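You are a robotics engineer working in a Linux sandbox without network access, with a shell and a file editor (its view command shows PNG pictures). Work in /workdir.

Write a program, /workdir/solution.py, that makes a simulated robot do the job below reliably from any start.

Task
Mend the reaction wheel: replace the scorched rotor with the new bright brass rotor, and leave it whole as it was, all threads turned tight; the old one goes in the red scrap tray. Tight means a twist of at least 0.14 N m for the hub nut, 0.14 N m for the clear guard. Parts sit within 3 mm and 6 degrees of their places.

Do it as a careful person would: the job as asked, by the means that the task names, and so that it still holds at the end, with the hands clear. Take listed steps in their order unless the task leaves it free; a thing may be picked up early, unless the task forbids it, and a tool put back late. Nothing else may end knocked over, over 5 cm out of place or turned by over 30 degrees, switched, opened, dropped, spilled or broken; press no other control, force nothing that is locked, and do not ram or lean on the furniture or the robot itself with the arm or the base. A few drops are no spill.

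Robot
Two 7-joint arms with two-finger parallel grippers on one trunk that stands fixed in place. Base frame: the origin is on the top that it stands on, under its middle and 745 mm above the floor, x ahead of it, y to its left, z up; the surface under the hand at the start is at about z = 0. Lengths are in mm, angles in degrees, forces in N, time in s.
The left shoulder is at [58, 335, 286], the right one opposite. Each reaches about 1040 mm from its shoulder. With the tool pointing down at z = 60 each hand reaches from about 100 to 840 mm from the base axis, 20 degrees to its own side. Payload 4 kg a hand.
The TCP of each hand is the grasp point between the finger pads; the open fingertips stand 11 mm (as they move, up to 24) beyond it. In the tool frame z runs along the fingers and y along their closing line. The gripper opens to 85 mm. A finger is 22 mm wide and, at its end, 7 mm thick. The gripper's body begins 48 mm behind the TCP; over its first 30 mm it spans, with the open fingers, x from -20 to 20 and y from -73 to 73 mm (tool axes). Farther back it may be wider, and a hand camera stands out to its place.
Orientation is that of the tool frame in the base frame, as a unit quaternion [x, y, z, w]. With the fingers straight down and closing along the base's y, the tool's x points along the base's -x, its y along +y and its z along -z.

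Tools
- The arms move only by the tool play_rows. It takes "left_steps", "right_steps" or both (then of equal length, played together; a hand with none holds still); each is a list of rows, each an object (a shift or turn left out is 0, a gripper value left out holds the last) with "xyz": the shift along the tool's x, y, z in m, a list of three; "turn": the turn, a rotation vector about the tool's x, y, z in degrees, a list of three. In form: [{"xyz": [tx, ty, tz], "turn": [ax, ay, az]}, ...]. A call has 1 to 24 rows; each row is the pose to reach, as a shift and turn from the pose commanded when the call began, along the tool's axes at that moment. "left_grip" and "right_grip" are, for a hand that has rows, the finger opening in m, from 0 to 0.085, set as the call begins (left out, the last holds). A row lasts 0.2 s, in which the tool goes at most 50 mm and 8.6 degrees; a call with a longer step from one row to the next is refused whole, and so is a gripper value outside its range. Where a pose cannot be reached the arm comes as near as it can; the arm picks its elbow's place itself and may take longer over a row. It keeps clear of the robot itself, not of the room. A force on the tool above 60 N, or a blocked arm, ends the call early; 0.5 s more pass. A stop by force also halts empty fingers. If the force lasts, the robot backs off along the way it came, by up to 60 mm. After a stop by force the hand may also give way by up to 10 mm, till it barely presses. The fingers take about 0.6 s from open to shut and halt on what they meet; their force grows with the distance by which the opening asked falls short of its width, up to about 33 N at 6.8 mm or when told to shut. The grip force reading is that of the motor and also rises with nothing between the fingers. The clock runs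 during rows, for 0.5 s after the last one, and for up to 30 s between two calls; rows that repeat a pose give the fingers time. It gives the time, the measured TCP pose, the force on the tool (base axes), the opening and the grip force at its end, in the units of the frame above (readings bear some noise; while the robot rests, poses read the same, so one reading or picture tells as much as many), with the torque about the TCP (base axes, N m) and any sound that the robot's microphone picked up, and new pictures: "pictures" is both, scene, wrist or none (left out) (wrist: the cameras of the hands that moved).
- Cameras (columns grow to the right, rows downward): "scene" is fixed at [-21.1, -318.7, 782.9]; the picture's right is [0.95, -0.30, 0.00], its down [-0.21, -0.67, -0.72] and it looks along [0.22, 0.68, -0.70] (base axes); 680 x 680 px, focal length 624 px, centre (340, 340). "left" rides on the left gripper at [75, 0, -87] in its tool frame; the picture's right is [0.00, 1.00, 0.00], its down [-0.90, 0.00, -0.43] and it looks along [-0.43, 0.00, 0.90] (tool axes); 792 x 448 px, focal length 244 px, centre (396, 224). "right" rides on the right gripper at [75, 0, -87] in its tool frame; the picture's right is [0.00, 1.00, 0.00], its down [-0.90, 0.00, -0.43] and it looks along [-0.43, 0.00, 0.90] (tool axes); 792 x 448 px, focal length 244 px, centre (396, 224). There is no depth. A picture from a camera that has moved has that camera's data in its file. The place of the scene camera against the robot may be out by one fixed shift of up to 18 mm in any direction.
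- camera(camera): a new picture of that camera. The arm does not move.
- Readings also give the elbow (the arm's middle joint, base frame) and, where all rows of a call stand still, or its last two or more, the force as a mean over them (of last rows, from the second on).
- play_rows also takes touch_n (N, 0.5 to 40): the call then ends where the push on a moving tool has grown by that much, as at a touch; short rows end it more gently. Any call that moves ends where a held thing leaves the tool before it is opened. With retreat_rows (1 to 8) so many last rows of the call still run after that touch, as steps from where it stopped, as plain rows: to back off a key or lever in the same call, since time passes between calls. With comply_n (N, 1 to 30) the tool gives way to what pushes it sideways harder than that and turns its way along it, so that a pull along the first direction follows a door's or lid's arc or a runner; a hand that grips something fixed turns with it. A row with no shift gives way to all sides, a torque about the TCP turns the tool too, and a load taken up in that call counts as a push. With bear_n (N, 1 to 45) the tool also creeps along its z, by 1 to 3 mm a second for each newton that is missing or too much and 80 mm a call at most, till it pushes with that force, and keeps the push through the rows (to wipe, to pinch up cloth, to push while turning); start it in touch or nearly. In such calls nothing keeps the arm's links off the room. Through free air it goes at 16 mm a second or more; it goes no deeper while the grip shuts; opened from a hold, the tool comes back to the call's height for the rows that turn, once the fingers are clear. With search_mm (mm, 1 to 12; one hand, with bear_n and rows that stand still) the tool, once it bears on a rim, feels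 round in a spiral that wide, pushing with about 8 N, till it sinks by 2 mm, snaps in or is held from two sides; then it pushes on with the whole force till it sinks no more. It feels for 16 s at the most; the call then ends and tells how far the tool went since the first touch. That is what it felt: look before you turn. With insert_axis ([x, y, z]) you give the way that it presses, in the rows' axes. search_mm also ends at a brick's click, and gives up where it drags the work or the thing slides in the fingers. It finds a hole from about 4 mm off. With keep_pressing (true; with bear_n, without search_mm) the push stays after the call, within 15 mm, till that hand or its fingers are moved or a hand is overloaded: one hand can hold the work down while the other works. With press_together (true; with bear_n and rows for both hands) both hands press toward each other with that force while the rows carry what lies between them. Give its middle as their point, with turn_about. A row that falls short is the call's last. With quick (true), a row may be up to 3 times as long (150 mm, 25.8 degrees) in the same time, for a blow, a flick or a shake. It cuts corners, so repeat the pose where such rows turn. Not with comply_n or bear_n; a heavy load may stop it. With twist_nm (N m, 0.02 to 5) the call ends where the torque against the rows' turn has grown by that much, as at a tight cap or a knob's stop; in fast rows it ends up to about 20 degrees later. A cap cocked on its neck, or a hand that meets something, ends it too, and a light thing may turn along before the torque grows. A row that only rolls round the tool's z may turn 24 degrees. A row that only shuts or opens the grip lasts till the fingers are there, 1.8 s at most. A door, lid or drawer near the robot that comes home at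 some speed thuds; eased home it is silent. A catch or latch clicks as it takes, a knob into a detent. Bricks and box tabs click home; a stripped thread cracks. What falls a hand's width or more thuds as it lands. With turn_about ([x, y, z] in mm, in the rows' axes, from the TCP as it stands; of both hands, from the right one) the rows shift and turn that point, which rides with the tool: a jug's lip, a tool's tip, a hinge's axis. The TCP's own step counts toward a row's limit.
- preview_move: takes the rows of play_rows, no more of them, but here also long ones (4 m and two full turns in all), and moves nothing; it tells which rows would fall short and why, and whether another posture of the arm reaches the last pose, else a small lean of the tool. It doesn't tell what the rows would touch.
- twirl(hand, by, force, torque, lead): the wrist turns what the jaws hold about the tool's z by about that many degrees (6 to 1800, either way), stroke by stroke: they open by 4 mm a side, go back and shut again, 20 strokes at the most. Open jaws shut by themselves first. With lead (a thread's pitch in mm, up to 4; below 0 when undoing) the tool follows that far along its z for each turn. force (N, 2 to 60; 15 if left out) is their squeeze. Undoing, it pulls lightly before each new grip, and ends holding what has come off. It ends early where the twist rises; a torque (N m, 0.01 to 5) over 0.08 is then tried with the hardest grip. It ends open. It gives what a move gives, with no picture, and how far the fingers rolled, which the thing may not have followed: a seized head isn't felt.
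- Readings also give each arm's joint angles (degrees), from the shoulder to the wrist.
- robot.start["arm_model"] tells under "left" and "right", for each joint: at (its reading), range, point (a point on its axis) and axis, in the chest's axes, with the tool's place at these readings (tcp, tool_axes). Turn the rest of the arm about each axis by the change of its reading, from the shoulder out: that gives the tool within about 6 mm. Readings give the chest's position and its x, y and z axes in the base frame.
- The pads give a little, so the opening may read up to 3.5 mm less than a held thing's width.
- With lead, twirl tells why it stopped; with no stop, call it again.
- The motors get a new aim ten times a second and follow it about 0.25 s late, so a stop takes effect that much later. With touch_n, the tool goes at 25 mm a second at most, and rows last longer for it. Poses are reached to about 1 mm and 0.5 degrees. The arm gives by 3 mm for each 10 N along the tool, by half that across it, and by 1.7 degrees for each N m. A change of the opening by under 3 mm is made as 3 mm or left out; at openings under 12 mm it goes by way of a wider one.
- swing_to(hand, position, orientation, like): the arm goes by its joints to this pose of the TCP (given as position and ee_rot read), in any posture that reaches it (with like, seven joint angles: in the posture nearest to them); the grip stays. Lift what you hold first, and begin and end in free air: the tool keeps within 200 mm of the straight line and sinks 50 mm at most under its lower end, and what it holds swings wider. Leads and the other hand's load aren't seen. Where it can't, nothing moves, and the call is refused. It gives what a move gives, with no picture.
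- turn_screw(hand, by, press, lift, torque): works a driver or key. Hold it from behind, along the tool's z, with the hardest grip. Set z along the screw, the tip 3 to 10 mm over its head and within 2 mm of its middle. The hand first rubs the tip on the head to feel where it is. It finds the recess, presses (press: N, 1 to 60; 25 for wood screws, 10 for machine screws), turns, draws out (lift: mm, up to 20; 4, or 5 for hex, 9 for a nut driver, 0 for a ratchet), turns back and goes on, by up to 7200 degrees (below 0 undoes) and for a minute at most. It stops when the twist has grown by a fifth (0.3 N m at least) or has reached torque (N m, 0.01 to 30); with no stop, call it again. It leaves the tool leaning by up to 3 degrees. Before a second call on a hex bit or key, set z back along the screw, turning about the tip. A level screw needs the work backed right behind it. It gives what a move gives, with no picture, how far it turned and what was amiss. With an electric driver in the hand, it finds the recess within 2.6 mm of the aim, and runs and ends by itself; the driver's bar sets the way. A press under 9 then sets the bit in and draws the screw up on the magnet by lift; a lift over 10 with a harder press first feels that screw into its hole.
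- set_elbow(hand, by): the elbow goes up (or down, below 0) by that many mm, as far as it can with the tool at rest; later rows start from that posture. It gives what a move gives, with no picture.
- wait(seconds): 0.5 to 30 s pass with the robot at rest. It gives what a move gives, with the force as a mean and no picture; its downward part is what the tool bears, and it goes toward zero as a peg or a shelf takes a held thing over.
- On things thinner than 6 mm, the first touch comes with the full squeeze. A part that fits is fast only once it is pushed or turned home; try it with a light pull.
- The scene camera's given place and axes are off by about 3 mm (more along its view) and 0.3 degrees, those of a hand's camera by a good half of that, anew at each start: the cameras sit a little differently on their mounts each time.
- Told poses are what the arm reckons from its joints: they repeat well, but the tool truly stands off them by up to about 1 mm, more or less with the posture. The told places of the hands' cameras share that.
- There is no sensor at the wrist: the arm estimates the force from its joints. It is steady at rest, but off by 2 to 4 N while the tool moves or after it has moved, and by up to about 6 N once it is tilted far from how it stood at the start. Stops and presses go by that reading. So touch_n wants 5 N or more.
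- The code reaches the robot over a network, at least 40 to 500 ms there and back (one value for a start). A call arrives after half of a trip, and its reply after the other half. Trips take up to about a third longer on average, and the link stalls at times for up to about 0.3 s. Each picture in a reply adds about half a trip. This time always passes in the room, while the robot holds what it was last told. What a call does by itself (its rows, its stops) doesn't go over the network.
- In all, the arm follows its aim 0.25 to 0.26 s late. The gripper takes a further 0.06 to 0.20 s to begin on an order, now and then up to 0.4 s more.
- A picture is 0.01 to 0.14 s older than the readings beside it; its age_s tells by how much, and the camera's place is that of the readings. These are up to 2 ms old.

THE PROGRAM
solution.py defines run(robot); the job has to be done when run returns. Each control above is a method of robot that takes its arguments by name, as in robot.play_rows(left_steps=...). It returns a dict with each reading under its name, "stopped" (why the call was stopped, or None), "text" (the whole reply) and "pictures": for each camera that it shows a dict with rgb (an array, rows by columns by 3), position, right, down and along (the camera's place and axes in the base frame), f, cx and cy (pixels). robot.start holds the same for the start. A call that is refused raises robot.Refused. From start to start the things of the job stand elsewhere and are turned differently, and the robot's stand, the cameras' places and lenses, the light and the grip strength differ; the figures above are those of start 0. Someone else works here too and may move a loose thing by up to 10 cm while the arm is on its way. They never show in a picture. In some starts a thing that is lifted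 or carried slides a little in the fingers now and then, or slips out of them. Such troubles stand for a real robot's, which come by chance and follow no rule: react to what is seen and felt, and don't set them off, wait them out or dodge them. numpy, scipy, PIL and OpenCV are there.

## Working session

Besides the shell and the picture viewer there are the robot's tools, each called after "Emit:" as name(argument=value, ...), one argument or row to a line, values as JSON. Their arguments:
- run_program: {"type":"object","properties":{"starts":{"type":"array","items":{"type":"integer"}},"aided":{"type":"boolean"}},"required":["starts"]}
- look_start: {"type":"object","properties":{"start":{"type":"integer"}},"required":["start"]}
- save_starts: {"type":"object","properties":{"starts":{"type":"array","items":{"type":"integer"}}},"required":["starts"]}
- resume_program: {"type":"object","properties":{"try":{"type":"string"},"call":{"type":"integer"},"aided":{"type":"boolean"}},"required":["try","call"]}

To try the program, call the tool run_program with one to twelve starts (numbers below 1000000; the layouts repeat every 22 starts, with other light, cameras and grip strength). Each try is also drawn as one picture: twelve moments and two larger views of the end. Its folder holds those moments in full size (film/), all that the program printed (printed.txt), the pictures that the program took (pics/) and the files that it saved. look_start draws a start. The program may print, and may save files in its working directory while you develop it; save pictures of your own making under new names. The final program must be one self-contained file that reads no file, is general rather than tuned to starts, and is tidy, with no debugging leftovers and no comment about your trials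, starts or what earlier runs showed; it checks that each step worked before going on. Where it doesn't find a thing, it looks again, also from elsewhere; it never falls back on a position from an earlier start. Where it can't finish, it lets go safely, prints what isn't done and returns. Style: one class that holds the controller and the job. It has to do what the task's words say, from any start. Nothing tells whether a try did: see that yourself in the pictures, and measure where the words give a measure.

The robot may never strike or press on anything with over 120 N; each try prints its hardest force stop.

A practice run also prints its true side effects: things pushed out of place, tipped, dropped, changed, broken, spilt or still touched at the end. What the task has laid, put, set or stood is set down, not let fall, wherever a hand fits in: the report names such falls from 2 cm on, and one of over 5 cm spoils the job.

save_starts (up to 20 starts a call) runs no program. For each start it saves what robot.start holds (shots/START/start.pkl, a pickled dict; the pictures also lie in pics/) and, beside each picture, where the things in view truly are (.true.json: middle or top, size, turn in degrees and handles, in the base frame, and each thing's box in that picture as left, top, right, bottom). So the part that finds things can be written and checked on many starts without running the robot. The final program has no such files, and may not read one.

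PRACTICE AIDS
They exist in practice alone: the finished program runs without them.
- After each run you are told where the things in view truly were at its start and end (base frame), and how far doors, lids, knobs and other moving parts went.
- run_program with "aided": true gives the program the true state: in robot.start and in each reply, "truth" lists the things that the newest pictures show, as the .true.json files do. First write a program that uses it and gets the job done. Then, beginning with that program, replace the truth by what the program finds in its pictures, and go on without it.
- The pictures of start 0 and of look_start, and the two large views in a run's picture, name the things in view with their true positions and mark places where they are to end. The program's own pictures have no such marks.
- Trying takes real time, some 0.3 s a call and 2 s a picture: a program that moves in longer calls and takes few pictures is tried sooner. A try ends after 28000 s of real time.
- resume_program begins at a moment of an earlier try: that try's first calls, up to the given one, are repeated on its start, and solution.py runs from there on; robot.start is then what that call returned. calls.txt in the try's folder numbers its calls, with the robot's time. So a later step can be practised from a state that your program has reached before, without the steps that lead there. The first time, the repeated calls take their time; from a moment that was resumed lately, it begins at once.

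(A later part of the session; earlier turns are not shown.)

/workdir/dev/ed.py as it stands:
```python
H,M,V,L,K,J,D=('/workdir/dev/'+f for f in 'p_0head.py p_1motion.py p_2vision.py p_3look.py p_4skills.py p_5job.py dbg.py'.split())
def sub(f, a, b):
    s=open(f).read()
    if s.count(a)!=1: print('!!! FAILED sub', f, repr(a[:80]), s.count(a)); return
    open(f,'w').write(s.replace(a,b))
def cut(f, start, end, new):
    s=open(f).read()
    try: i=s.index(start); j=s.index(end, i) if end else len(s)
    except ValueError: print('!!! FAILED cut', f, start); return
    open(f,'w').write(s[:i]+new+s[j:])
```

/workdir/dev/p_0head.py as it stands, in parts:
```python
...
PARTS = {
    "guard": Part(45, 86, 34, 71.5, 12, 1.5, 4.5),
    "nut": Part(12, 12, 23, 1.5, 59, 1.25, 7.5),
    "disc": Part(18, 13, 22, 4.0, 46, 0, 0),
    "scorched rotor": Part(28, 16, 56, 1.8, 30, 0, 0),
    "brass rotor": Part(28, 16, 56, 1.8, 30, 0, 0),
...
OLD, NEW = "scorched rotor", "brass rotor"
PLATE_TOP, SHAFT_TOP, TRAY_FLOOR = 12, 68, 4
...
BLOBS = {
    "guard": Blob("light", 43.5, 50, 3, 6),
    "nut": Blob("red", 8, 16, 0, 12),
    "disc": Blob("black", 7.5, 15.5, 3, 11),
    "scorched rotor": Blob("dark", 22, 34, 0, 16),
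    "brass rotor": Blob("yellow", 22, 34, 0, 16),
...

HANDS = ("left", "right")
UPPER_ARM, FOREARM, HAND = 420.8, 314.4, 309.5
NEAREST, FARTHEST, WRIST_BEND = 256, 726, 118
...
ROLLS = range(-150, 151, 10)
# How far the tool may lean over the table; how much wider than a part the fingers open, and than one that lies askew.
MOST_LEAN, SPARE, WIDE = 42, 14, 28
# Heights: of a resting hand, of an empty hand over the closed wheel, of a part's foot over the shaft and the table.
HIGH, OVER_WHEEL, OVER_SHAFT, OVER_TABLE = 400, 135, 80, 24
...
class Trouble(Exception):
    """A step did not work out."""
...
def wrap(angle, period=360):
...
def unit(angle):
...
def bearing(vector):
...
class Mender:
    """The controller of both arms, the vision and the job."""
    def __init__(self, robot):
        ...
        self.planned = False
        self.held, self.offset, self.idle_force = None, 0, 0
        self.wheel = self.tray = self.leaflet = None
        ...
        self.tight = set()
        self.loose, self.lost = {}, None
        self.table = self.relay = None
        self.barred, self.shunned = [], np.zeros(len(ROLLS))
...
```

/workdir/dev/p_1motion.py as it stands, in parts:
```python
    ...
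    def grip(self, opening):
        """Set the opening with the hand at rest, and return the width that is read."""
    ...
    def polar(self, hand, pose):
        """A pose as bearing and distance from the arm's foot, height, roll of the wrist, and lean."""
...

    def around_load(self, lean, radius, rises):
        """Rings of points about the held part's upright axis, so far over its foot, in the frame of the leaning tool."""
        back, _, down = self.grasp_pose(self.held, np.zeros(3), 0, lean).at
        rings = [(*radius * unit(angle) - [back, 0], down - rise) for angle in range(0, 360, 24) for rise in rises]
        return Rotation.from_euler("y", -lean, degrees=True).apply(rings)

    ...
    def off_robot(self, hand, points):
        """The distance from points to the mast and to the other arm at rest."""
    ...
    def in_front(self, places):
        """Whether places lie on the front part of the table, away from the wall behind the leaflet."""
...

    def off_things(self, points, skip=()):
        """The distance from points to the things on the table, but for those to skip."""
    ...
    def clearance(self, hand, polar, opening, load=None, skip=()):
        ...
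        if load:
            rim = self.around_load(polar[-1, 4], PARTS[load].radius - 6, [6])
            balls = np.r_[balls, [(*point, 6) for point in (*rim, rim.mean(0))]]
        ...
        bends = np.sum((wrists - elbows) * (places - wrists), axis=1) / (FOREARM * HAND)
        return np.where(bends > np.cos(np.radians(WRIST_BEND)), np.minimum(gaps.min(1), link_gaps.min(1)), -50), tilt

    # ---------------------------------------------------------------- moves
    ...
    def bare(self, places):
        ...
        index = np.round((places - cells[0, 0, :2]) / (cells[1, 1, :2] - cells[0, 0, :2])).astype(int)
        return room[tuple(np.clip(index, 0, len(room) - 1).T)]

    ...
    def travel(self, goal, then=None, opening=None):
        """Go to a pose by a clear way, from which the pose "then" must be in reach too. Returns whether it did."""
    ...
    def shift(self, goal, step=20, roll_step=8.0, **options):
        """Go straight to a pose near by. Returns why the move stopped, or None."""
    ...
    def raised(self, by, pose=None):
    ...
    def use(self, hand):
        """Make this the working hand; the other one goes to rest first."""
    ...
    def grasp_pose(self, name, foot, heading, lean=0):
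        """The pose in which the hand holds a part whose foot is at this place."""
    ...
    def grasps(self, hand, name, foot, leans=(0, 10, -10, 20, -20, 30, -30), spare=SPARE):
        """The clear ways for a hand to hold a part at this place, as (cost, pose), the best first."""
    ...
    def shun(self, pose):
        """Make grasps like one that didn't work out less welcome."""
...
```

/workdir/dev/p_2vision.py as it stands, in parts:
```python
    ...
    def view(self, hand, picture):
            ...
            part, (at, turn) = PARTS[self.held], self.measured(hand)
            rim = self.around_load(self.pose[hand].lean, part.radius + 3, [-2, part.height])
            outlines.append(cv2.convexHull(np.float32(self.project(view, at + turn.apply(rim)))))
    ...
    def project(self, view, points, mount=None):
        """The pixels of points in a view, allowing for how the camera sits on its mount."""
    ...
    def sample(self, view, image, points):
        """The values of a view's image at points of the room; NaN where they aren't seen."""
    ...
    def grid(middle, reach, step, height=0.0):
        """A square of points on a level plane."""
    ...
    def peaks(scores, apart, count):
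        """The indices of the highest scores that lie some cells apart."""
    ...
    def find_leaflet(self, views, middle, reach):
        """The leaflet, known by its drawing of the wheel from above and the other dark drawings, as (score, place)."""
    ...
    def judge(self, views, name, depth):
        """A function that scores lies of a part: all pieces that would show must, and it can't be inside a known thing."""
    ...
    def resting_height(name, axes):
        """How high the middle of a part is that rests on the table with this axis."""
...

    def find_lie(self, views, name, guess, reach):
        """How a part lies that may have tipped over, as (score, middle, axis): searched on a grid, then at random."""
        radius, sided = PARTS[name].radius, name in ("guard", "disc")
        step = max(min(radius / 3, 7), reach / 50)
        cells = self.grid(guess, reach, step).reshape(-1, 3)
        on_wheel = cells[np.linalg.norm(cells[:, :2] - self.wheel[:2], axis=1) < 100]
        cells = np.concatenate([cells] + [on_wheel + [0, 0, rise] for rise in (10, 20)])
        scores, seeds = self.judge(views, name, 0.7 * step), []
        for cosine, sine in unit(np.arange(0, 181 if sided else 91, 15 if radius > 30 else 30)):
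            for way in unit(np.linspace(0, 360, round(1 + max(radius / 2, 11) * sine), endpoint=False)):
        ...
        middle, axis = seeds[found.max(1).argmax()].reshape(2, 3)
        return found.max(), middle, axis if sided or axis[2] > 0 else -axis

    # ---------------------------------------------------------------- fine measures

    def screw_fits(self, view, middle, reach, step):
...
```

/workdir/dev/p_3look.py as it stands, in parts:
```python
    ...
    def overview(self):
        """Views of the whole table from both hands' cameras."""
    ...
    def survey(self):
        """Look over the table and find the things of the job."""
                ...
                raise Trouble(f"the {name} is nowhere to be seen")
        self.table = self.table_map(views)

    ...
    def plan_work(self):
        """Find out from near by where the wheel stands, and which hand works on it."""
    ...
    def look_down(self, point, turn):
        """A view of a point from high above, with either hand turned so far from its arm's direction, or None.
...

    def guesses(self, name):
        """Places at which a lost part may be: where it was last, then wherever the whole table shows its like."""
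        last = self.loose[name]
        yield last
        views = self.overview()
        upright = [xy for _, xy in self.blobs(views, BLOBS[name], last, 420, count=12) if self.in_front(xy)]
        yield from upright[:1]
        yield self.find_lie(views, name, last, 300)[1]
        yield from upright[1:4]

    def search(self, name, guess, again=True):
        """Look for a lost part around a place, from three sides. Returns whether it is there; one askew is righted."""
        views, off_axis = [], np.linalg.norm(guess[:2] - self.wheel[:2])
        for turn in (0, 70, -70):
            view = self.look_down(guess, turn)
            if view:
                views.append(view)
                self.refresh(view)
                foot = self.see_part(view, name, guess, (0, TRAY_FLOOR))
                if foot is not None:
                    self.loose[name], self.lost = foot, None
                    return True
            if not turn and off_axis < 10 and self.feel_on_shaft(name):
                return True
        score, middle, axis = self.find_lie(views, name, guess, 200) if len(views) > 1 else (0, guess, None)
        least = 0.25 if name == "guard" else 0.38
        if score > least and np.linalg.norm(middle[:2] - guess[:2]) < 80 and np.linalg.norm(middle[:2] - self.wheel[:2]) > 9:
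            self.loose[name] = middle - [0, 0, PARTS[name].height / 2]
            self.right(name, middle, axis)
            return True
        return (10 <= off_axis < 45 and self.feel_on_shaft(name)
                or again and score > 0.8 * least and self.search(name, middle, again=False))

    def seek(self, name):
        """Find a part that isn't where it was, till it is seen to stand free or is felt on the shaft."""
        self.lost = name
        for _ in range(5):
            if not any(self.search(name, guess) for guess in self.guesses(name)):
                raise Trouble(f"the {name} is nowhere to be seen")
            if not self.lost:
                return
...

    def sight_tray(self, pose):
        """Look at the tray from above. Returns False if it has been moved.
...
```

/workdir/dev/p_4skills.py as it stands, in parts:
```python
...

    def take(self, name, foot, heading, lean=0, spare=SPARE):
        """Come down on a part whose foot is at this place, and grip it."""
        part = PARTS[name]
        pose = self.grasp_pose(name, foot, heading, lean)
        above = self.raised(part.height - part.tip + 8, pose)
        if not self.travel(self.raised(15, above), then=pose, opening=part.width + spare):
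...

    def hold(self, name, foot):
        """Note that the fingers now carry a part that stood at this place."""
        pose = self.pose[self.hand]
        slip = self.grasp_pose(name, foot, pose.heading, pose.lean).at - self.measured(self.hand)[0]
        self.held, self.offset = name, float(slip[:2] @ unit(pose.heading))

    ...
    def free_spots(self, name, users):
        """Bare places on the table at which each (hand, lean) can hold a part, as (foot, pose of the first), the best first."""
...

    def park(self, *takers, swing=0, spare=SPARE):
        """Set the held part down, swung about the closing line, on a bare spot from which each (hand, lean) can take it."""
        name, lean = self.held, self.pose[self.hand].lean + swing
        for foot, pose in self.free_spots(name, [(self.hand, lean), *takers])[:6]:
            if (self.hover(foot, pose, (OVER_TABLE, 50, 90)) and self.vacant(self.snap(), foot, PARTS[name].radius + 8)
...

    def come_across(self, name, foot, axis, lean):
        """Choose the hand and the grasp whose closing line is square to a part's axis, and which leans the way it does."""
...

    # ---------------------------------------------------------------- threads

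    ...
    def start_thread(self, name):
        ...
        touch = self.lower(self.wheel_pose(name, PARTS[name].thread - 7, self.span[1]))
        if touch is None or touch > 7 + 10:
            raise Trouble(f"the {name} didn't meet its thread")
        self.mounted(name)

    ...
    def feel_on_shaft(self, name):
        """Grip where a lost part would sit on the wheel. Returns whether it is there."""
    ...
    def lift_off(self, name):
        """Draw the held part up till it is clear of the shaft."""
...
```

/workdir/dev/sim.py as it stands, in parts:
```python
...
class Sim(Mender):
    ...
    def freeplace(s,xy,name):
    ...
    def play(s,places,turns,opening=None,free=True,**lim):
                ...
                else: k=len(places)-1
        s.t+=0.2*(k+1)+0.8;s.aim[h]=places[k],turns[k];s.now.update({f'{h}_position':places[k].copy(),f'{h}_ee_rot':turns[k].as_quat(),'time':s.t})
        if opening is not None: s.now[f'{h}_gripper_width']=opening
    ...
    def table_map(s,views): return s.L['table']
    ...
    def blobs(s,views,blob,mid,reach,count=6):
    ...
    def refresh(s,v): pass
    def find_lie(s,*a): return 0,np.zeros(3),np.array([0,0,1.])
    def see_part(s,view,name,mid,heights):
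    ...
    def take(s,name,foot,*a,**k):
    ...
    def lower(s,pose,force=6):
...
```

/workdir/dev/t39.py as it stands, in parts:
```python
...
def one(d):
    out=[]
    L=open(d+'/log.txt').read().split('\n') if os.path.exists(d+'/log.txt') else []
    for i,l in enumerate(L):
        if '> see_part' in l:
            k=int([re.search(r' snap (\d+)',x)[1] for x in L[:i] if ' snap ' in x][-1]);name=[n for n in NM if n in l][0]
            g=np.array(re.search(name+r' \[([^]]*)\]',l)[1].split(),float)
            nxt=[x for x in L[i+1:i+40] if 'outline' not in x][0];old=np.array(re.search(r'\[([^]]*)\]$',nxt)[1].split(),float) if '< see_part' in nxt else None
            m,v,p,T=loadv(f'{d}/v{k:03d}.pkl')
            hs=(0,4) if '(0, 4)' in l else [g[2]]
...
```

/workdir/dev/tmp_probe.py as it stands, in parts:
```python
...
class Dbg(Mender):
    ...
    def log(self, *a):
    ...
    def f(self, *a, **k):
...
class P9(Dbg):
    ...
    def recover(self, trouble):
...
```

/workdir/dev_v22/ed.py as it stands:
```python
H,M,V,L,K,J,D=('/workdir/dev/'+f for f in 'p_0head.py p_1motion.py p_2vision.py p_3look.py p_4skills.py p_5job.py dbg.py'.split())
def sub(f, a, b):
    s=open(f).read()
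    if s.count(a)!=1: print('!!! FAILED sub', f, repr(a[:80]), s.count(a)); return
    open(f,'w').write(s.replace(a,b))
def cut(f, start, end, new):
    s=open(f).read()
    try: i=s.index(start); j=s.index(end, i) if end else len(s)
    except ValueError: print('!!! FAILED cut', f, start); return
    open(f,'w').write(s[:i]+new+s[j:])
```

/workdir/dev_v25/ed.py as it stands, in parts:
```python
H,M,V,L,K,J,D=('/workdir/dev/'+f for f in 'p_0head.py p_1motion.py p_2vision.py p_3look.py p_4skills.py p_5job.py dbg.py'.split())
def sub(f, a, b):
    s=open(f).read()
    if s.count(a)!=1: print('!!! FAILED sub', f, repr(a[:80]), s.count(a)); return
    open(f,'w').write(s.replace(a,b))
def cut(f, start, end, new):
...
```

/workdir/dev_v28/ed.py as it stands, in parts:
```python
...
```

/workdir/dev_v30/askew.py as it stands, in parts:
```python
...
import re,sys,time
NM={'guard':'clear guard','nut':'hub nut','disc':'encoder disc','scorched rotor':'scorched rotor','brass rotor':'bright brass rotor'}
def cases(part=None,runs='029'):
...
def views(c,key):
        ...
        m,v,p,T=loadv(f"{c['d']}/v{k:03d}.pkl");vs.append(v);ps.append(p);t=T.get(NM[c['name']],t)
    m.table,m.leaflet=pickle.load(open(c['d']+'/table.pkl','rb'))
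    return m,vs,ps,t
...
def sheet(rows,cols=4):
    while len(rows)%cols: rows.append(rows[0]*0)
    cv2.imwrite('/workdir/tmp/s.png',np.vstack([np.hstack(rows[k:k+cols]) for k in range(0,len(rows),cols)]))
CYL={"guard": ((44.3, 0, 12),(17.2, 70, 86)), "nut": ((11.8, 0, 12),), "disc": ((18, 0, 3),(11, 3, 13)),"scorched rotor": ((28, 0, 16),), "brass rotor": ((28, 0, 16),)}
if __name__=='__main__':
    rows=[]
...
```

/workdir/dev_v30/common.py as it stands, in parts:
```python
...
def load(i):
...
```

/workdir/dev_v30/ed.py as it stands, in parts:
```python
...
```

```bash
cd /workdir/dev; cat > t42.py <<'E'
from askew import *
def over(n):
    d=f'/workdir/runs/034_start{n}';L=open(d+'/log.txt').read().split('\n')
    i=[k for k,l in enumerate(L) if 'INJECT guard' in l][0]
    j=[k for k,l in enumerate(L) if k>i and '> find_lie' in l and l.rstrip().endswith('300')]
    sv=[k for k,l in enumerate(L) if '  found' in l][0]
    sn=lambda a,b:[int(re.search(r' snap (\d+)',l)[1]) for l in L[a:b] if ' snap ' in l]
    return d,L,i,j,sn,sv
if __name__=='__main__':
    rows=[]
    for n in (154,157,158,159,161):
        d,L,i,j,sn,sv=over(n)
        print(n,[re.sub(r'np.float\d+|array|\s+',' ',L[k+1])[12:110] for k in j[:2]],[l for l in L[i:j[0]] if '> search' in l][-1][-40:])
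        ks=sn(i,j[0]);k2=[k for k in ks if loadv(f'{d}/v{k:03d}.pkl')[0].now[loadv(f'{d}/v{k:03d}.pkl')[0].hand+'_position'][2]>390][:3]
        T=None
        for k in ks: T=loadv(f'{d}/v{k:03d}.pkl')[3].get('clear guard',T)
        ims=[]
        for k in k2:
            m,v,p,_=loadv(f'{d}/v{k:03d}.pkl');im=p['rgb'][:,:,::-1].copy()
            if T: cv2.circle(im,tuple(np.int32(m.project(v,np.array(T['centre']))).tolist()),45,(0,255,0),1)
            ims.append(cv2.resize(im,None,fx=.7,fy=.7,interpolation=cv2.INTER_AREA))
        rows.append(np.hstack(ims))
    cv2.imwrite('/workdir/tmp/s.png',np.vstack(rows))
E
python3 t42.py
```

```text
154 ["0] < find_lie ('.',  ([354.5, 581.9, 40.5]),  ([ 0.1, 1. , -0.1]))", "1.9] < find_lie ('.',  ([197.3, 395.8, 52.7]),  ([-1. , 0.2, 0.2]))"] 55.6] > search guard [ 47.7 323.2  33.7]
157 ["2] < find_lie ('.',  ([232.5, 154.2, 46.3]),  ([ 0.5, -0.3, -0.8]))"] 39.9] > search guard [106.4 181.   37.7]
158 ["6] < find_lie ('.',  ([ 58.9, 331.9, 54.6]),  ([-1. , -0.3, -0.1]))"] 1] > search guard [  67.9 -329.5   36.3]
159 ["4] < find_lie ('.',  ([ 90.2, -171.2, 47. ]),  ([0.2, 1. , 0. ]))"] 42.6] > search guard [  7.5 491.2  45.3]
161 ["8] < find_lie ('.',  ([273.2, 210.7, 62. ]),  ([-0.4, -0.5, 0.8]))", ".6] < find_lie ('.',  ([267.5, 212. , 61.3]),  ([-0.5, -0.4, 0.8]))"] 17.6] > search guard [202.  242.6  60.8]
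```

View /workdir/tmp/s.png

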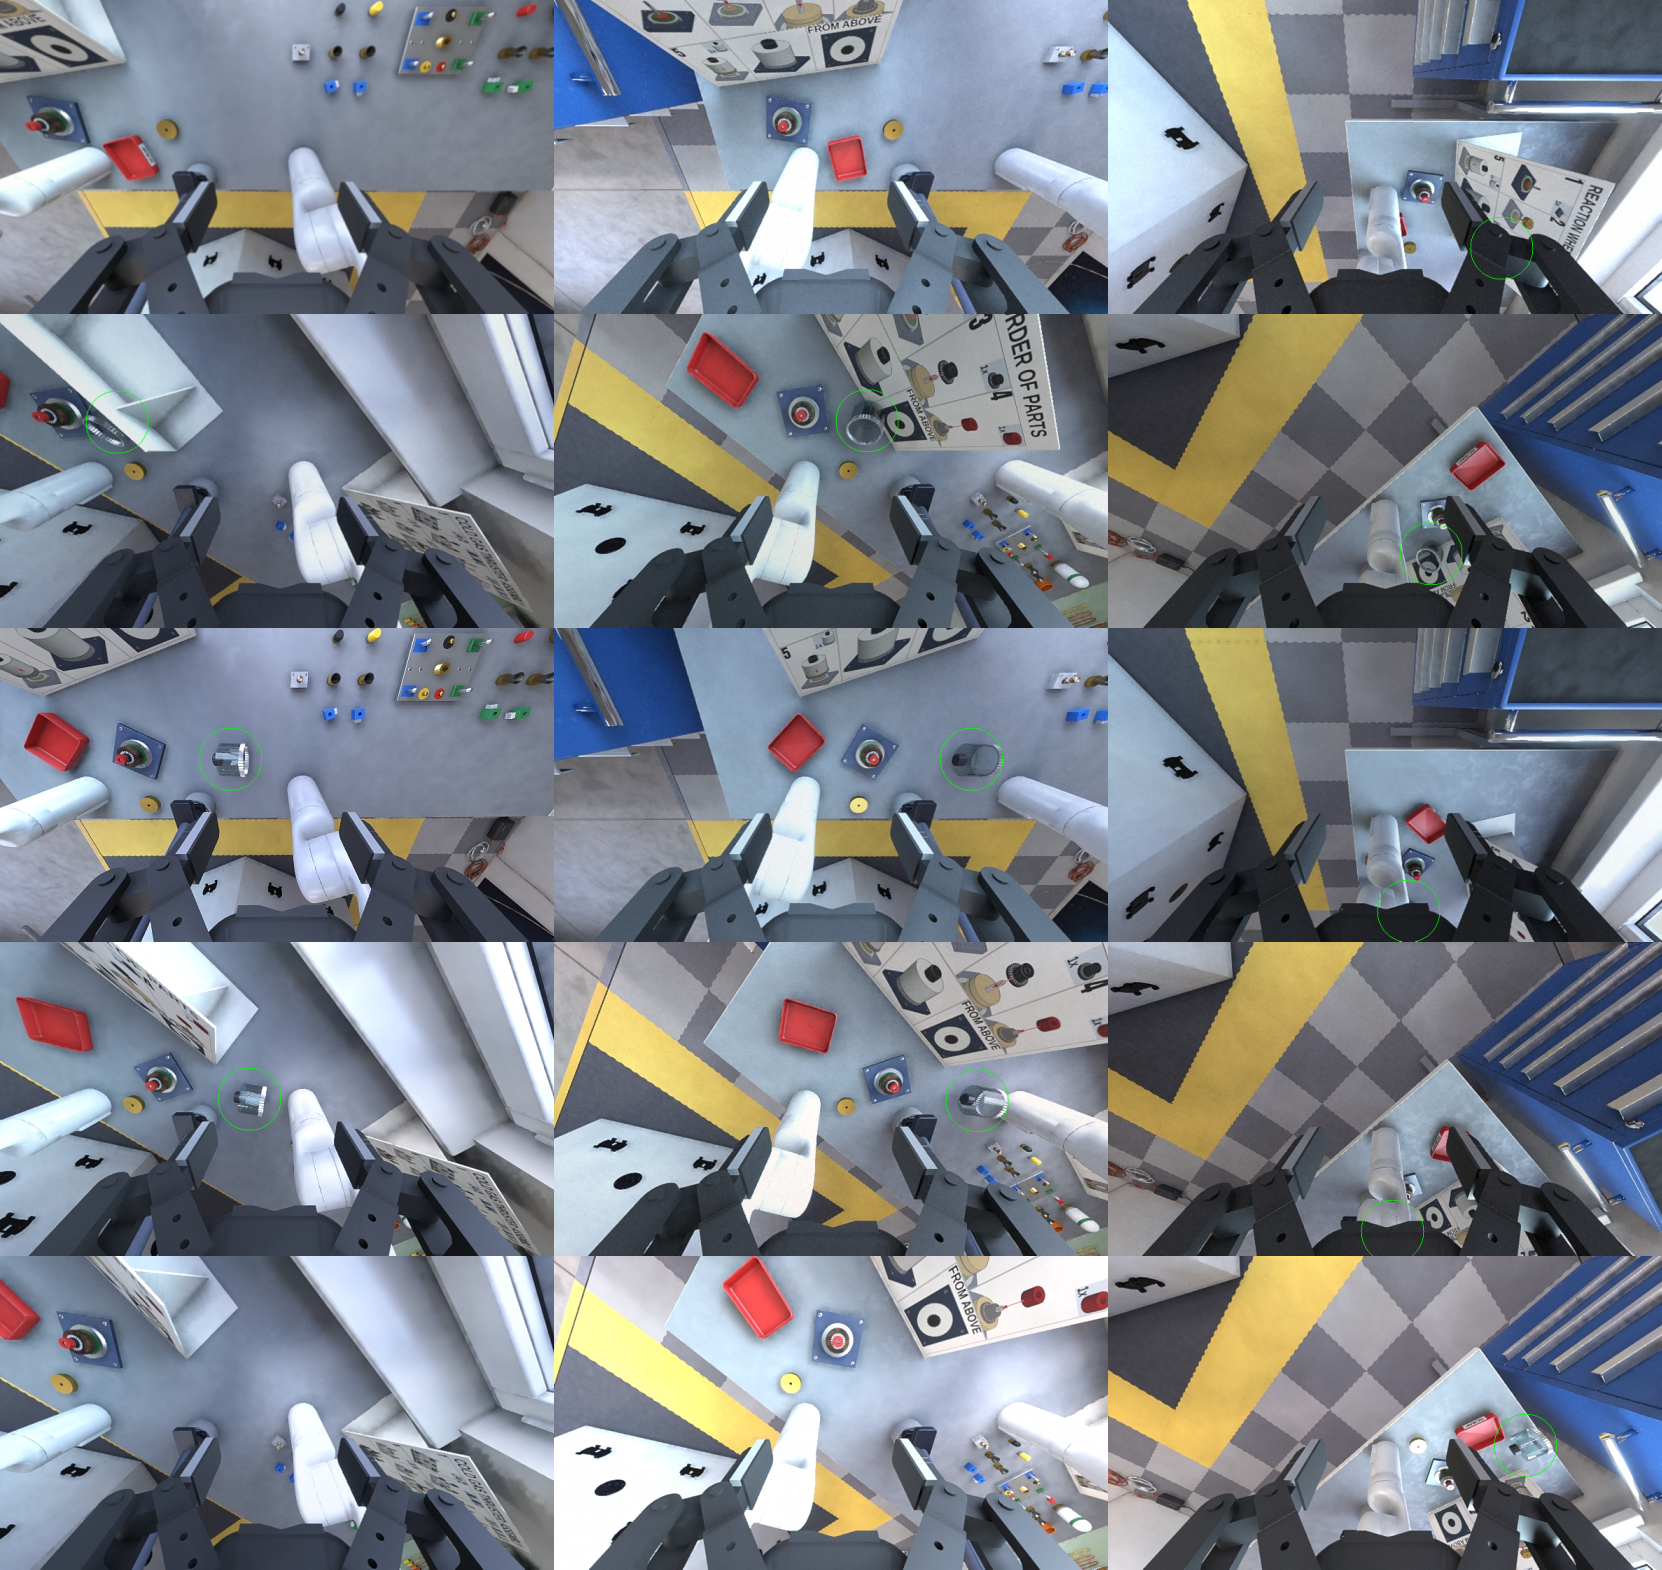

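```bash
cd /workdir/dev; cat > t43.py <<'E'
from t42 import *
def changes(self, views, name, count=4):
    part=PARTS[name];cells=self.table[0]+np.float32([0,0,part.height/3]);scores=0
    free=self.in_front(cells)&(self.off_things(cells,(name,"tray"))>part.radius/2)
    for hand in HANDS: free&=self.off_robot(hand,cells)>part.radius/2
    for view in views:
        first=min(self.first,key=lambda old:np.linalg.norm(old.position-view.position))
        change=self.sample(view,cv2.GaussianBlur(view.logs,(0,0),1),cells)-self.sample(first,cv2.GaussianBlur(first.logs,(0,0),1),cells)
        change=np.linalg.norm(change-np.nanmedian(change,axis=(0,1)),axis=-1)
        scores=scores+cv2.GaussianBlur(np.float32(np.clip(np.nan_to_num(change)-A,0,B)*free),(0,0),part.radius/8)
    return [(scores[top],cells[top]) for top in self.peaks(scores*free,15,count)]
A=float(os.environ.get('A',.08));B=float(os.environ.get('B',.25))
def test(d,ks,name,T,lab):
    first=[loadv(f'{d}/v{k:03d}.pkl') for k in range(1,5)]
    R=[loadv(f'{d}/v{k:03d}.pkl') for k in ks];m=R[-1][0];m.first=[f[1] for f in first]
    m.stack=[OLD,'disc','nut'][:{'guard':3,'nut':2,'disc':1}.get(name,0)]
    if os.path.exists(d+'/table.pkl'): m.table,m.leaflet=pickle.load(open(d+'/table.pkl','rb'))
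    else: m.table=m.table_map(m.first);m.leaflet=m.find_leaflet(m.first,m.wheel,560)[1]
    print(lab,[(round(float(s),2),int(np.linalg.norm(c[:2]-T[:2]))) for s,c in changes(m,[r[1] for r in R],name)])
for n in (154,157,158,159,161):
    d,L,i,j,sn,sv=over(n)
    ks=sn(i,j[0]);k2=[k for k in ks if (lambda m:m.now[m.hand+'_position'][2]>390)(loadv(f'{d}/v{k:03d}.pkl')[0])][:3]
    T=None
    for k in ks: T=loadv(f'{d}/v{k:03d}.pkl')[3].get('clear guard',T)
    test(d,k2,'guard',np.array(T['centre']),n)
for c in sorted(cases(),key=lambda c:c['name']):
    if c['over']: test(c['d'],c['over'],c['name'],np.array(views(c,'snaps')[3]['centre']),f"{c['d'][-3:]} {c['name'][:5]} {c['tilt']}")
E
python3 t43.py
```

```text
154 [(0.15, 491), (0.15, 513), (0.1, 795), (0.09, 957)]
157 [(0.52, 45), (0.27, 253), (0.11, 594), (0.06, 487)]
158 [(0.14, 164), (0.1, 605), (0.09, 298), (0.06, 56)]
159 [(0.42, 20), (0.18, 558), (0.11, 335), (0.02, 507)]
161 [(0.23, 50), (0.13, 240), (0.08, 326), (0.07, 705)]
154 brass 5 [(0.53, 124), (0.51, 138), (0.21, 46), (0.2, 60)]
155 brass 18 [(0.62, 21), (0.49, 217), (0.36, 174), (0.31, 293)]
157 brass 17 [(0.59, 132), (0.49, 132), (0.41, 34), (0.23, 88)]
168 brass 164 [(0.49, 441), (0.35, 133), (0.33, 166), (0.27, 40)]
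175 brass 30 [(0.72, 81), (0.3, 251), (0.21, 175), (0.18, 776)]
154 disc 180 [(0.67, 9), (0.6, 207), (0.24, 215), (0.21, 695)]
155 disc 180 [(0.49, 5), (0.42, 127), (0.37, 136), (0.36, 242)]
161 disc 22 [(0.45, 79), (0.22, 184), (0.2, 448), (0.2, 127)]
163 disc 162 [(0.43, 7), (0.24, 823), (0.24, 585), (0.23, 163)]
165 disc 180 [(0.72, 2), (0.69, 116), (0.68, 150), (0.58, 237)]
168 disc 32 [(0.47, 11), (0.45, 166), (0.38, 85), (0.3, 281)]
171 disc 27 [(0.54, 138), (0.45, 256), (0.34, 10), (0.22, 353)]
154 guard 92 [(0.43, 61), (0.15, 355), (0.09, 553), (0.04, 594)]
155 guard 146 [(0.4, 3), (0.18, 463), (0.18, 174), (0.11, 254)]
156 guard 146 [(0.56, 20), (0.07, 614), (0.06, 686), (0.05, 764)]
157 guard 146 [(0.56, 39), (0.25, 249), (0.12, 588), (0.06, 455)]
158 guard 24 [(0.21, 67), (0.1, 472), (0.09, 570), (0.05, 540)]
159 guard 23 [(0.17, 339), (0.08, 63), (0.03, 277), (0.02, 226)]
161 guard 146 [(0.14, 226), (0.14, 53), (0.08, 686), (0.07, 227)]
165 guard 92 [(0.46, 58), (0.2, 367), (0.12, 549), (0.1, 669)]
168 guard 146 [(0.53, 22), (0.07, 254), (0.04, 481), (0.04, 731)]
171 guard 92 [(0.44, 30), (0.19, 357), (0.03, 595), (0.02, 815)]
175 guard 146 [(0.4, 24), (0.15, 275), (0.1, 393), (0.06, 575)]
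154 nut 90 [(0.73, 139), (0.64, 268), (0.44, 14), (0.25, 191)]
155 nut 180 [(0.47, 181), (0.46, 5), (0.44, 241), (0.4, 355)]
157 nut 90 [(0.73, 133), (0.72, 5), (0.72, 78), (0.21, 436)]
161 nut 180 [(0.51, 244), (0.31, 175), (0.27, 9), (0.24, 85)]
163 nut 90 [(0.43, 192), (0.25, 180), (0.22, 289), (0.18, 716)]
171 nut 90 [(0.59, 260), (0.5, 12), (0.45, 136), (0.25, 100)]
163 scorc 19 [(0.16, 126), (0.16, 105), (0.13, 457), (0.12, 430)]
168 scorc 162 [(0.49, 6), (0.33, 229), (0.1, 348), (0.07, 657)]
171 scorc 14 [(0.54, 129), (0.34, 166), (0.11, 290), (0.08, 478)]
```

```bash
cd /workdir/dev; cat > e37.py <<'E'
from ed import *
sub(H,'''# How far the tool may lean over the table; how much wider than a part the fingers open, and than one that lies askew.
MOST_LEAN, SPARE, WIDE = 42, 14, 28
''','''# How far the tool may lean over the table, camera down and camera up; a part that is tilted less than SLIGHT rights itself.
LEAST_LEAN, MOST_LEAN, SLIGHT = -45, 70, 25
# How much wider than a part the fingers open, and than one that lies askew.
SPARE, WIDE = 14, 28
''')
sub(H,"self.held, self.offset, self.idle_force = None, 0, 0","self.held, self.offset, self.upright_lean, self.idle_force = None, 0, 0, 0")
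sub(H,"self.loose, self.lost = {}, None\n        self.table = self.relay = None","self.loose, self.lost, self.lost_axis = {}, None, UP\n        self.first_views = self.table = self.relay = None")
sub(H,'HANDS = ("left", "right")','UP = np.array([0, 0, 1.0])\nHANDS = ("left", "right")')
sub(M,'''    def around_load(self, lean, radius, rises):
        """Rings of points about the held part's upright axis, so far over its foot, in the frame of the leaning tool."""
        back, _, down = self.grasp_pose(self.held, np.zeros(3), 0, lean).at
''','''    def around_load(self, radius, rises):
        """Rings of points about the held part's axis, so far over its foot, in the tool frame."""
        back, _, down = self.grasp_pose(self.held, np.zeros(3), 0, self.upright_lean).at
''')
sub(M,'"y", -lean, degrees=True).apply(rings)','"y", -self.upright_lean, degrees=True).apply(rings)')
sub(M,"self.around_load(polar[-1, 4], PARTS","self.around_load(PARTS")
sub(V,"self.around_load(self.pose[hand].lean, part","self.around_load(part")
sub(M,'''        return np.where(bends > np.cos(np.radians(WRIST_BEND)), np.minimum(gaps.min(1), link_gaps.min(1)), -50), tilt
''','''        allowed, low = bends > np.cos(np.radians(WRIST_BEND)), wrists[:, 2] < 200
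        if low.any():
            allowed &= ~low | self.in_front(wrists)
        return np.where(allowed, np.minimum(gaps.min(1), link_gaps.min(1)), -50), tilt
''')
sub(M,'''    def off_things(self''','''    def room_for(self, name, points):
        """Whether the middle of a lost part could be at these points: on the table, and in no known thing."""
        gaps = [self.off_things(points, (name,))] + [self.off_robot(hand, points) - PARTS[name].radius / 2 for hand in HANDS]
        return self.in_front(points) & (np.min(gaps, axis=0) > 0)

    def off_things(self''')
sub(V,"""        cells = np.concatenate([cells] + [on_wheel + [0, 0, rise] for rise in (10, 20)])
""","""        cells = np.concatenate([cells] + [on_wheel + [0, 0, rise] for rise in (10, 20)])
        cells = cells[self.room_for(name, cells + PARTS[name].height / 2 * UP)]
""")
sub(V,"axis if sided or axis[2] > 0 else -axis","axis if sided or axis @ self.lost_axis > 0 else -axis")
sub(V,"def find_lie(self, views, name, guess, reach):","def find_lie(self, views, name, guess):")
sub(V,"""        step = max(min(radius / 3, 7), reach / 50)
        cells = self.grid(guess, reach, step)""","""        step = np.clip(radius / 3, 4, 7)
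        cells = self.grid(guess, 200, step)""")
sub(V,'''    # ---------------------------------------------------------------- fine measures
''','''    def changes(self, views, name):
        """The places at which views of the whole table differ most from the first ones, where no known thing is in the way."""
        cells, scores = self.table[0] + np.float32(PARTS[name].height / 3 * UP), 0
        room = self.room_for(name, cells)
        for view in views:
            first = min(self.first_views, key=lambda first: np.linalg.norm(first.position - view.position))
            change = np.subtract(*(self.sample(one, cv2.GaussianBlur(one.logs, (0, 0), 1), cells) for one in (view, first)))
            change = np.nan_to_num(np.linalg.norm(change - np.nanmedian(change, axis=(0, 1)), axis=-1))
            hidden = np.min([self.off_things(cells + share * (view.position - cells), (name,)) for share in (0, 0.07, 0.14)], 0) < 12
            scores = scores + cv2.GaussianBlur(np.float32(np.clip(change - 0.08, 0, 0.25) * room * ~hidden), (0, 0), PARTS[name].radius / 8)
        return [np.float64(cells[top]) for top in self.peaks(scores * room, 15, 3) if scores[top] > 0.05]

    # ---------------------------------------------------------------- fine measures
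''')
sub(L,"        self.table = self.table_map(views)","        self.first_views, self.table = views, self.table_map(views)")
cut(L,'    def guesses(','    def sight_tray(','''    def guesses(self, name):
        """Places at which a lost part may be: where it was last, then wherever the table shows its like or a change."""
        last = self.loose[name]
        yield last
        views = self.overview()
        upright = [xy for _, xy in self.blobs(views, BLOBS[name], last, 420, count=12) if self.room_for(name, np.r_[xy, 5])]
        for pair in itertools.zip_longest(self.changes(views, name), upright[:3]):
            yield from (place for place in pair if place is not None)

    def search(self, name, guess, again=True):
        """Look for a lost part around a place, from three sides. Returns whether it is there; one askew is righted."""
        views, off_axis = [], np.linalg.norm(guess[:2] - self.wheel[:2])
        for turn in (0, 70, -70):
            view = self.look_down(guess, turn)
            if view:
                views.append(view)
                self.refresh(view)
                foot = self.see_part(view, name, guess, (0, TRAY_FLOOR))
                if foot is not None:
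                    self.loose[name], self.lost = foot, None
                    return True
            if not turn and off_axis < 10 and self.feel_on_shaft(name):
                return True
        score, middle, axis = self.find_lie(views, name, guess) if len(views) > 1 else (0, guess, UP)
        score /= 0.25 if name == "guard" else 0.38
        if score < 1 or np.linalg.norm(middle[:2] - self.wheel[:2]) < 18:
            if 10 <= off_axis < 45 and self.feel_on_shaft(name):
                return True
        if score > 1 and np.linalg.norm(middle[:2] - guess[:2]) < 80:
            self.right(name, middle, axis)
            return True
        return again and score > 0.8 and self.search(name, middle, again=False)

    def seek(self, name):
        """Find a part that isn't where it was, till it is seen to stand free or is felt on the shaft."""
        self.lost = name
        for _ in range(5):
            if not any(self.search(name, guess) for guess in self.guesses(name)):
                raise Trouble(f"the {name} is nowhere to be seen")
            if not self.lost:
                self.lost_axis = UP
                return
        raise Trouble(f"the {name} can't be righted")

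''')
sub(K,'''    def take(self, name, foot, heading, lean=0, spare=SPARE):
        """Come down on a part whose foot is at this place, and grip it."""''','''    def take(self, name, foot, heading, lean=0, spare=SPARE, rise=8):
        """Come down, from so far over it, on a part whose foot is at this place, and grip it."""''')
sub(K,"part.height - part.tip + 8, pose)","part.height - part.tip + rise, pose)")
sub(K,'''    def hold(self, name, foot):
        """Note that the fingers now carry a part that stood at this place."""''','''    def hold(self, name, foot, tilt=0):
        """Note that the fingers now carry a part that stood at this place, tilted so far in the sense of the tool's lean."""''')
sub(K,"self.held, self.offset = name, float(slip[:2] @ unit(pose.heading))","self.held, self.offset, self.upright_lean = name, float(slip[:2] @ unit(pose.heading)), pose.lean - tilt")
sub(K,'''    def park(self, *takers, swing=0, spare=SPARE):
        """Set the held part down, swung about the closing line, on a bare spot from which each (hand, lean) can take it."""
        name, lean = self.held, self.pose[self.hand].lean + swing
''','''    def park(self, *takers, lean=None, spare=SPARE):
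        """Set the held part down, with the tool at this lean, on a bare spot from which each (hand, lean) can take it."""
        name, lean = self.held, self.pose[self.hand].lean if lean is None else lean
''')
cut(K,'    def come_across(','    # ---------------------------------------------------------------- threads','''    # ---------------------------------------------------------------- parts that have tipped over

    def come_across(self, name, point, axis, leans, worry=lambda pose: 0):
        """Choose the hand and its grasp at a point of a tipped part, square to the part's axis. Returns (foot, pose)."""
        options, lying = [], abs(axis[2]) < 0.87
        tips = {max(point[2] - 9, floor) for floor in (1.5, PLATE_TOP + 4.5) if floor < point[2] + 3}
        for hand, tip in itertools.product(HANDS, tips):
            foot = np.r_[point[:2], tip - PARTS[name].tip]
            for cost, pose in self.grasps(hand, name, foot, leans, WIDE):
                askew = wrap(bearing(axis) - pose.heading, 180)
                if not lying or abs(askew) <= 5:
                    pose = self.grasp_pose(name, foot, pose.heading + lying * askew, pose.lean)
                    options.append((cost + 2 * tip + abs(askew) * np.hypot(*axis[:2]) + worry(pose), hand, foot, pose))
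        if not options:
            raise Trouble(f"no hand can get at the {name}")
        _, hand, foot, pose = min(options, key=lambda option: option[0])
        self.use(hand)
        return foot, pose

    def topple(self, name, middle, axis):
        """Push a part that has its foot in the air over onto its side, with the fingertips just under its top."""
        away = np.r_[unit(bearing(-axis)), 0]
        _, pose = self.come_across(name, middle - (45 * abs(axis[2]) + 20) * away + self.resting_height(name, -axis) * UP, axis, (0,))
        beyond = pose._replace(at=pose.at + 85 * away)
        if not self.travel(self.raised(35, pose), then=beyond, opening=PARTS[name].width):
            self.shun(pose)
            raise Trouble(f"there is no clear way to the {name}")
        self.lower(pose)
        self.shift(beyond, 5, touch_n=10)
        self.shift(self.raised(45), 10)

    @staticmethod
    def righting(axis, pose):
        """A part's tilt in the sense of the tool's lean, the lean that rights it best, and the tilt that is left then."""
        tilt = wrap(bearing([axis[2], -axis[:2] @ unit(pose.heading)]) + 65) - 65
        lean = np.clip(pose.lean - tilt + np.clip(tilt, -SLIGHT, SLIGHT), LEAST_LEAN, MOST_LEAN)
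        return tilt, lean, abs(tilt + lean - pose.lean)

    def right(self, name, middle, axis):
        """Take a part that lies askew or on the wheel's plate to a free spot, and turn it toward upright on the way.

        Upside down, the disc is taken by its flange; the guard has to be laid on its side to free its knob.
        """
        def worry(pose):
            tilt, lean, left = self.righting(axis, pose)
            return (pose.lean ** 2 + lean ** 2) / 60 + 6 * max(left, SLIGHT) + 999 * (name == "guard" and tilt * pose.lean < 0)

        part, flipped = PARTS[name], axis[2] < -0.4
        self.loose[name] = middle - part.height / 2 * UP
        if name == "guard" and flipped:
            self.topple(name, middle, axis)
            return
        along = 1.5 if flipped and name == "disc" else part.tip + 6 + (10 * (1 - axis[2]) if name == "guard" else 0)
        foot, pose = self.come_across(name, middle + (along - part.height / 2) * axis, axis, (0, 15, -15, 30, -30, LEAST_LEAN), worry)
        self.take(name, foot, pose.heading, pose.lean, WIDE, part.radius)
        tilt, lean, left = self.righting(axis, pose)
        self.hold(name, foot, tilt)
        axis = self.aim[self.hand][1].inv().apply(axis)
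        if np.linalg.norm(middle[:2] - self.wheel[:2]) < part.radius:
            self.lift_off(name)
        else:
            self.shift(self.raised(OVER_TABLE - min(foot[2], 0)), 8)
        if left < 72 and self.free_spots(name, [(self.hand, lean)]):
            self.park(lean=lean, spare=WIDE)
        else:
            self.park(*[(hand, LEAST_LEAN if flipped else 0) for hand in HANDS if self.free_spots(name, [(hand, lean)])][:1], spare=WIDE)
        self.lost_axis = self.aim[self.hand][1].apply(axis)

''')
sub(K,'''        if touch is None or touch > 7 + 10:
            raise Trouble(f"the {name} didn't meet its thread")
''','''        if name == "nut" and (touch or 0) < 2:
            self.lift_off(name)
            self.park()
            self.lost = name
            self.right(name, self.loose[name] + PARTS[name].height / 2 * UP, -UP)
            raise Trouble("the nut was upside down")
        if touch is None or touch > 7 + 10:
            raise Trouble(f"the {name} didn't meet its thread")
''')
E
python3 e37.py; cd ..; grep -h -A12 "> start_thread nut" runs/034_start155/log.txt | grep -c . ; for r in runs/034_start155 runs/03[12]_start* runs/028_start*; do awk '/> start_thread nut/{f=1} f&&/> lower/{g=1} g&&/ play /{l=$0} g&&/< lower/{printf "%s ", $NF; f=0; g=0} g&&/> recover|trouble/{printf "None "; f=0;g=0}' $r/log.txt 2>/dev/null; done; echo
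```

```text
83
None None None 7.53 None 63.73 7.23 6.83 6.73 7.43 6.73 6.63 7.13 6.43 6.93 6.83 6.63 6.93 6.03 6.73 7.03 None 6.23 7.03 6.53 7.23 6.93 6.63 7.03 6.73 6.83 7.23 6.63 6.83 7.33 6.73 7.23 7.03 7.13 
```

```bash
cd /workdir; for r in runs/03[12]_start* runs/028_start*; do awk -v r=$r '/> start_thread nut/{f=1} f&&/> lower/{g=1} g&&/< lower/{f=0; g=0} g&&/> recover|trouble/{print r, prev; f=0;g=0} {prev=substr($0,1,150)}' $r/log.txt 2>/dev/null; done; grep -l "meet its thread" runs/0[23]*/printed.txt; awk '/> start_thread nut/{f=1} f&&/> lower/{g=1} g{print substr($0,1,130); n++} n>3{f=0;g=0;n=0; print ""}' runs/034_start155/log.txt | head -22
```

```text
runs/032_start229 stopped in row 6 (left hand): the held thing left the tool; the commanded pose is now the measured one
runs/034_start155/printed.txt
[2095r t=1171.3] > lower ([247.7 185.7  84.9],43,0)
[2099r t=1173.7]    play 9 {'touch_n': 6} l p=[247.3 185.9  85. ] h=43 F=[ 0.1  0.  -3.1] Tz=-0.1 w=23.9 el=[181 285 685]  
[2099r t=1173.7] ## trouble the nut didn't meet its thread
[2099r t=1173.7] > recover .

[2149r t=1208.9] > lower ([247.2 185.6  84.9],43,0)
[2152r t=1211.2]    play 9 {'touch_n': 6} l p=[247.3 185.5  85. ] h=43 F=[-0.5  0.6 -1. ] Tz=-0.09 w=23.9 el=[189 291 685]  
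[2152r t=1211.2] ## trouble the nut didn't meet its thread
[2152r t=1211.2] > recover .

[2196r t=1246.6] > lower ([247.4 185.7  84.9],43,0)
[2200r t=1248.9]    play 9 {'touch_n': 6} l p=[247.6 185.5  84.7] h=43 F=[ 0.6 -0.6 -1.7] Tz=0.09 w=23.9 el=[193 296 684]  
[2200r t=1248.9] ## trouble the nut didn't meet its thread
[2200r t=1248.9] > recover .

[2244r t=1282.1] > lower ([247.9 186.   84.9],43,0)
[2246r t=1284.1]    play 9 {'touch_n': 6} l p=[248.  185.9  92.4] h=43 F=[-0.2 -2.  -2.4] Tz=-0.17 w=23.9 el=[187 306 686] stopped
[2246r t=1284.1] < lower 7.53
[2246r t=1284.1] > tighten nut

[2310r t=1325.0] > lower ([247.5 185.8  84.9],43,0)
[2313r t=1327.3]    play 9 {'touch_n': 6} l p=[247.2 185.8  85. ] h=43 F=[ 1.6 -0.4 -1.2] Tz=0.01 w=23.7 el=[202 306 681]  
```

```bash
cd /workdir/dev; cat > e38.py <<'E'
from ed import *
sub(M,"return room[tuple(np.clip(index, 0, len(room) - 1).T)]","return room[tuple(np.moveaxis(np.clip(index, 0, len(room) - 1), -1, 0))]")
sub(V,"""        scores, seeds = self.judge(views, name, 0.7 * step), []
""","""        if len(views) < 2 or not len(cells):
            return 0, guess, UP
        scores, seeds = self.judge(views, name, 0.7 * step), []
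""")
sub(L," if len(views) > 1 else (0, guess, UP)","")
sub(K,"""            self.park()
            self.lost = name""","""            self.park((self.hand, LEAST_LEAN))
            self.lost = name""")
sub(K,'''            self.park(*[(hand, LEAST_LEAN if flipped else 0) for hand in HANDS if self.free_spots(name, [(hand, lean)])][:1], spare=WIDE)
''','''            self.park((self.hand, LEAST_LEAN), spare=WIDE)
''')
E
python3 e38.py; cat > t44.py <<'E'
from sim import *
from collections import Counter
class S2(Sim):
    def clasp(s,name,spare=0): s.W.pop(name,None);s.grip(PARTS[name].width-1)
    def take(s,name,foot,*a): s.picked=a[1];return Mender.take(s,name,foot,*a)
def lay(n):
    out=[];rng=np.random.default_rng(n+int(os.environ.get('S',0)))
    base=S2(n,0);base.survey();base.plan_work()
    import copy
    for name,tilt in (('guard',92),('guard',92),('guard',146),('nut',90),('disc',180),(OLD,19)):
        m=copy.copy(base);m.__dict__={k:(copy.copy(v) if isinstance(v,(dict,list,np.ndarray)) else v) for k,v in base.__dict__.items()}
        m.stack=[OLD,'disc','nut'][:{'guard':3,'nut':2,'disc':1}.get(name,0)]
        for _ in range(999):
            a=rng.uniform(0,360);xy=m.wheel[:2]+rng.uniform(70,300 if name=='guard' else 180)*unit(a)
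            if name==OLD: a=m.wheel[2]+90*rng.integers(4);xy=m.wheel[:2]+74*unit(a)+rng.uniform(-30,30)*unit(a+90)
            else: a=rng.uniform(0,360)
            if m.in_front(np.r_[xy,0]) and (m.freeplace(xy,name)>(10 if name=='guard' else 0) or name==OLD and m.off_things(np.r_[xy,2],('wheel',))>28): break
        axis=np.r_[np.sin(np.radians(tilt))*unit(a),np.cos(np.radians(tilt))];res=[];gap=m.freeplace(xy,name)
        for k in range(4):
            mid=np.r_[xy,17 if name==OLD else m.resting_height(name,axis)];m.loose[name]=np.r_[xy,0];m.lost_axis=UP
            try:
                m.right(name,mid,axis)
                if tilt==146: res.append('ok');break
                left=np.degrees(np.arccos(m.lost_axis[2]));res.append(f'{m.hand[0]}{m.picked}>{m.pose[m.hand].lean:.0f}:{left:.0f}')
                if left<{'guard':38,'nut':55}.get(name,68): res.append('ok');break
                xy=m.loose[name][:2];axis=np.r_[np.sin(np.radians(tilt))*unit(bearing(m.lost_axis)),np.cos(np.radians(tilt))]
            except Trouble as e:
                res.append(str(e).replace('the ','')[:22])
                try:
                    held=m.held;m.recover(e)
                    if held: xy=m.loose[name][:2]
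                except Trouble as e2: res.append('REC '+str(e2)[:20]);break
                if 'no hand' in str(e): break
        out.append((name[:5]+str(tilt),res[-1]=='ok',n,int(gap),res))
    return out
if __name__=='__main__':
    from multiprocessing import Pool
    with Pool(2) as P: R=sum(P.map(lay,[int(a) for a in sys.argv[1:]] or range(22),1),[])
    for k in sorted({r[0] for r in R}):
        Q=[r for r in R if r[0]==k];print(k,sum(r[1] for r in Q),'/',len(Q),Counter(r[4][-2][1:].split(':')[0] for r in Q if r[1] and len(r[4])>1).most_common(4))
        for r in Q:
            if not r[1]: print('   ',r[2:])
E
export OMP_NUM_THREADS=1; time python3 t44.py 2>&1 | cut -c1-170 | tail -70
```

```text
/workdir/dev/t44.py:24: RuntimeWarning: invalid value encountered in arccos
  left=np.degrees(np.arccos(m.lost_axis[2]));res.append(f'{m.hand[0]}{m.picked}>{m.pose[m.hand].lean:.0f}:{left:.0f}')
disc180 15 / 22 [('-45>70', 15)]
    (2, 32, ['no hand can get at dis'])
    (3, 6, ['l-45>70:78', 'l-45>70:78', 'l-45>70:78', 'l-45>70:78'])
    (4, 4, ['there is no clear way ', 'there is no clear way ', 'there is no clear way ', 'there is no clear way '])
    (5, 10, ['l-45>70:85', 'there is no clear way ', 'left hand has no clear', 'left hand has no clear'])
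    (9, 2, ['l-45>70:84', 'there is no clear way ', 'left hand has no clear', 'left hand has no clear'])
    (14, 53, ['l-45>70:86', 'left hand has no clear', 'left hand has no clear', 'left hand has no clear'])
    (17, 19, ['l-45>70:71', 'l-45>70:71', 'l-45>70:71', 'l-45>70:71'])
guard146 16 / 22 []
    (0, 15, ['no hand can get at gua'])
    (3, 11, ['no hand can get at gua'])
    (8, 10, ['no hand can get at gua'])
    (9, 34, ['no hand can get at gua'])
    (13, 17, ['no hand can get at gua'])
    (19, 14, ['no hand can get at gua'])
guard92 41 / 44 [('-15>52', 28), ('30>-37', 5), ('0>67', 4), ('-30>37', 2)]
    (2, 22, ['no hand can get at gua'])
    (7, 15, ['no hand can get at gua'])
    (13, 10, ['no hand can get at gua'])
nut90 16 / 22 [('-15>50', 10), ('0>-45', 2), ('15>70', 1), ('30>-35', 1)]
    (1, 14, ['no hand can get at nut'])
    (2, 17, ['no hand can get at nut'])
    (3, 28, ['no hand can get at nut'])
    (7, 1, ['no hand can get at nut'])
    (13, 19, ['no hand can get at nut'])
    (17, 11, ['no hand can get at nut'])
scorc19 21 / 22 [('0>0', 16), ('-15>-15', 3), ('15>15', 1), ('-30>-30', 1)]
    (0, -17, ['no hand can get at sco'])
real	2m21.143s
user	4m34.175s
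sys	0m0.744s
```

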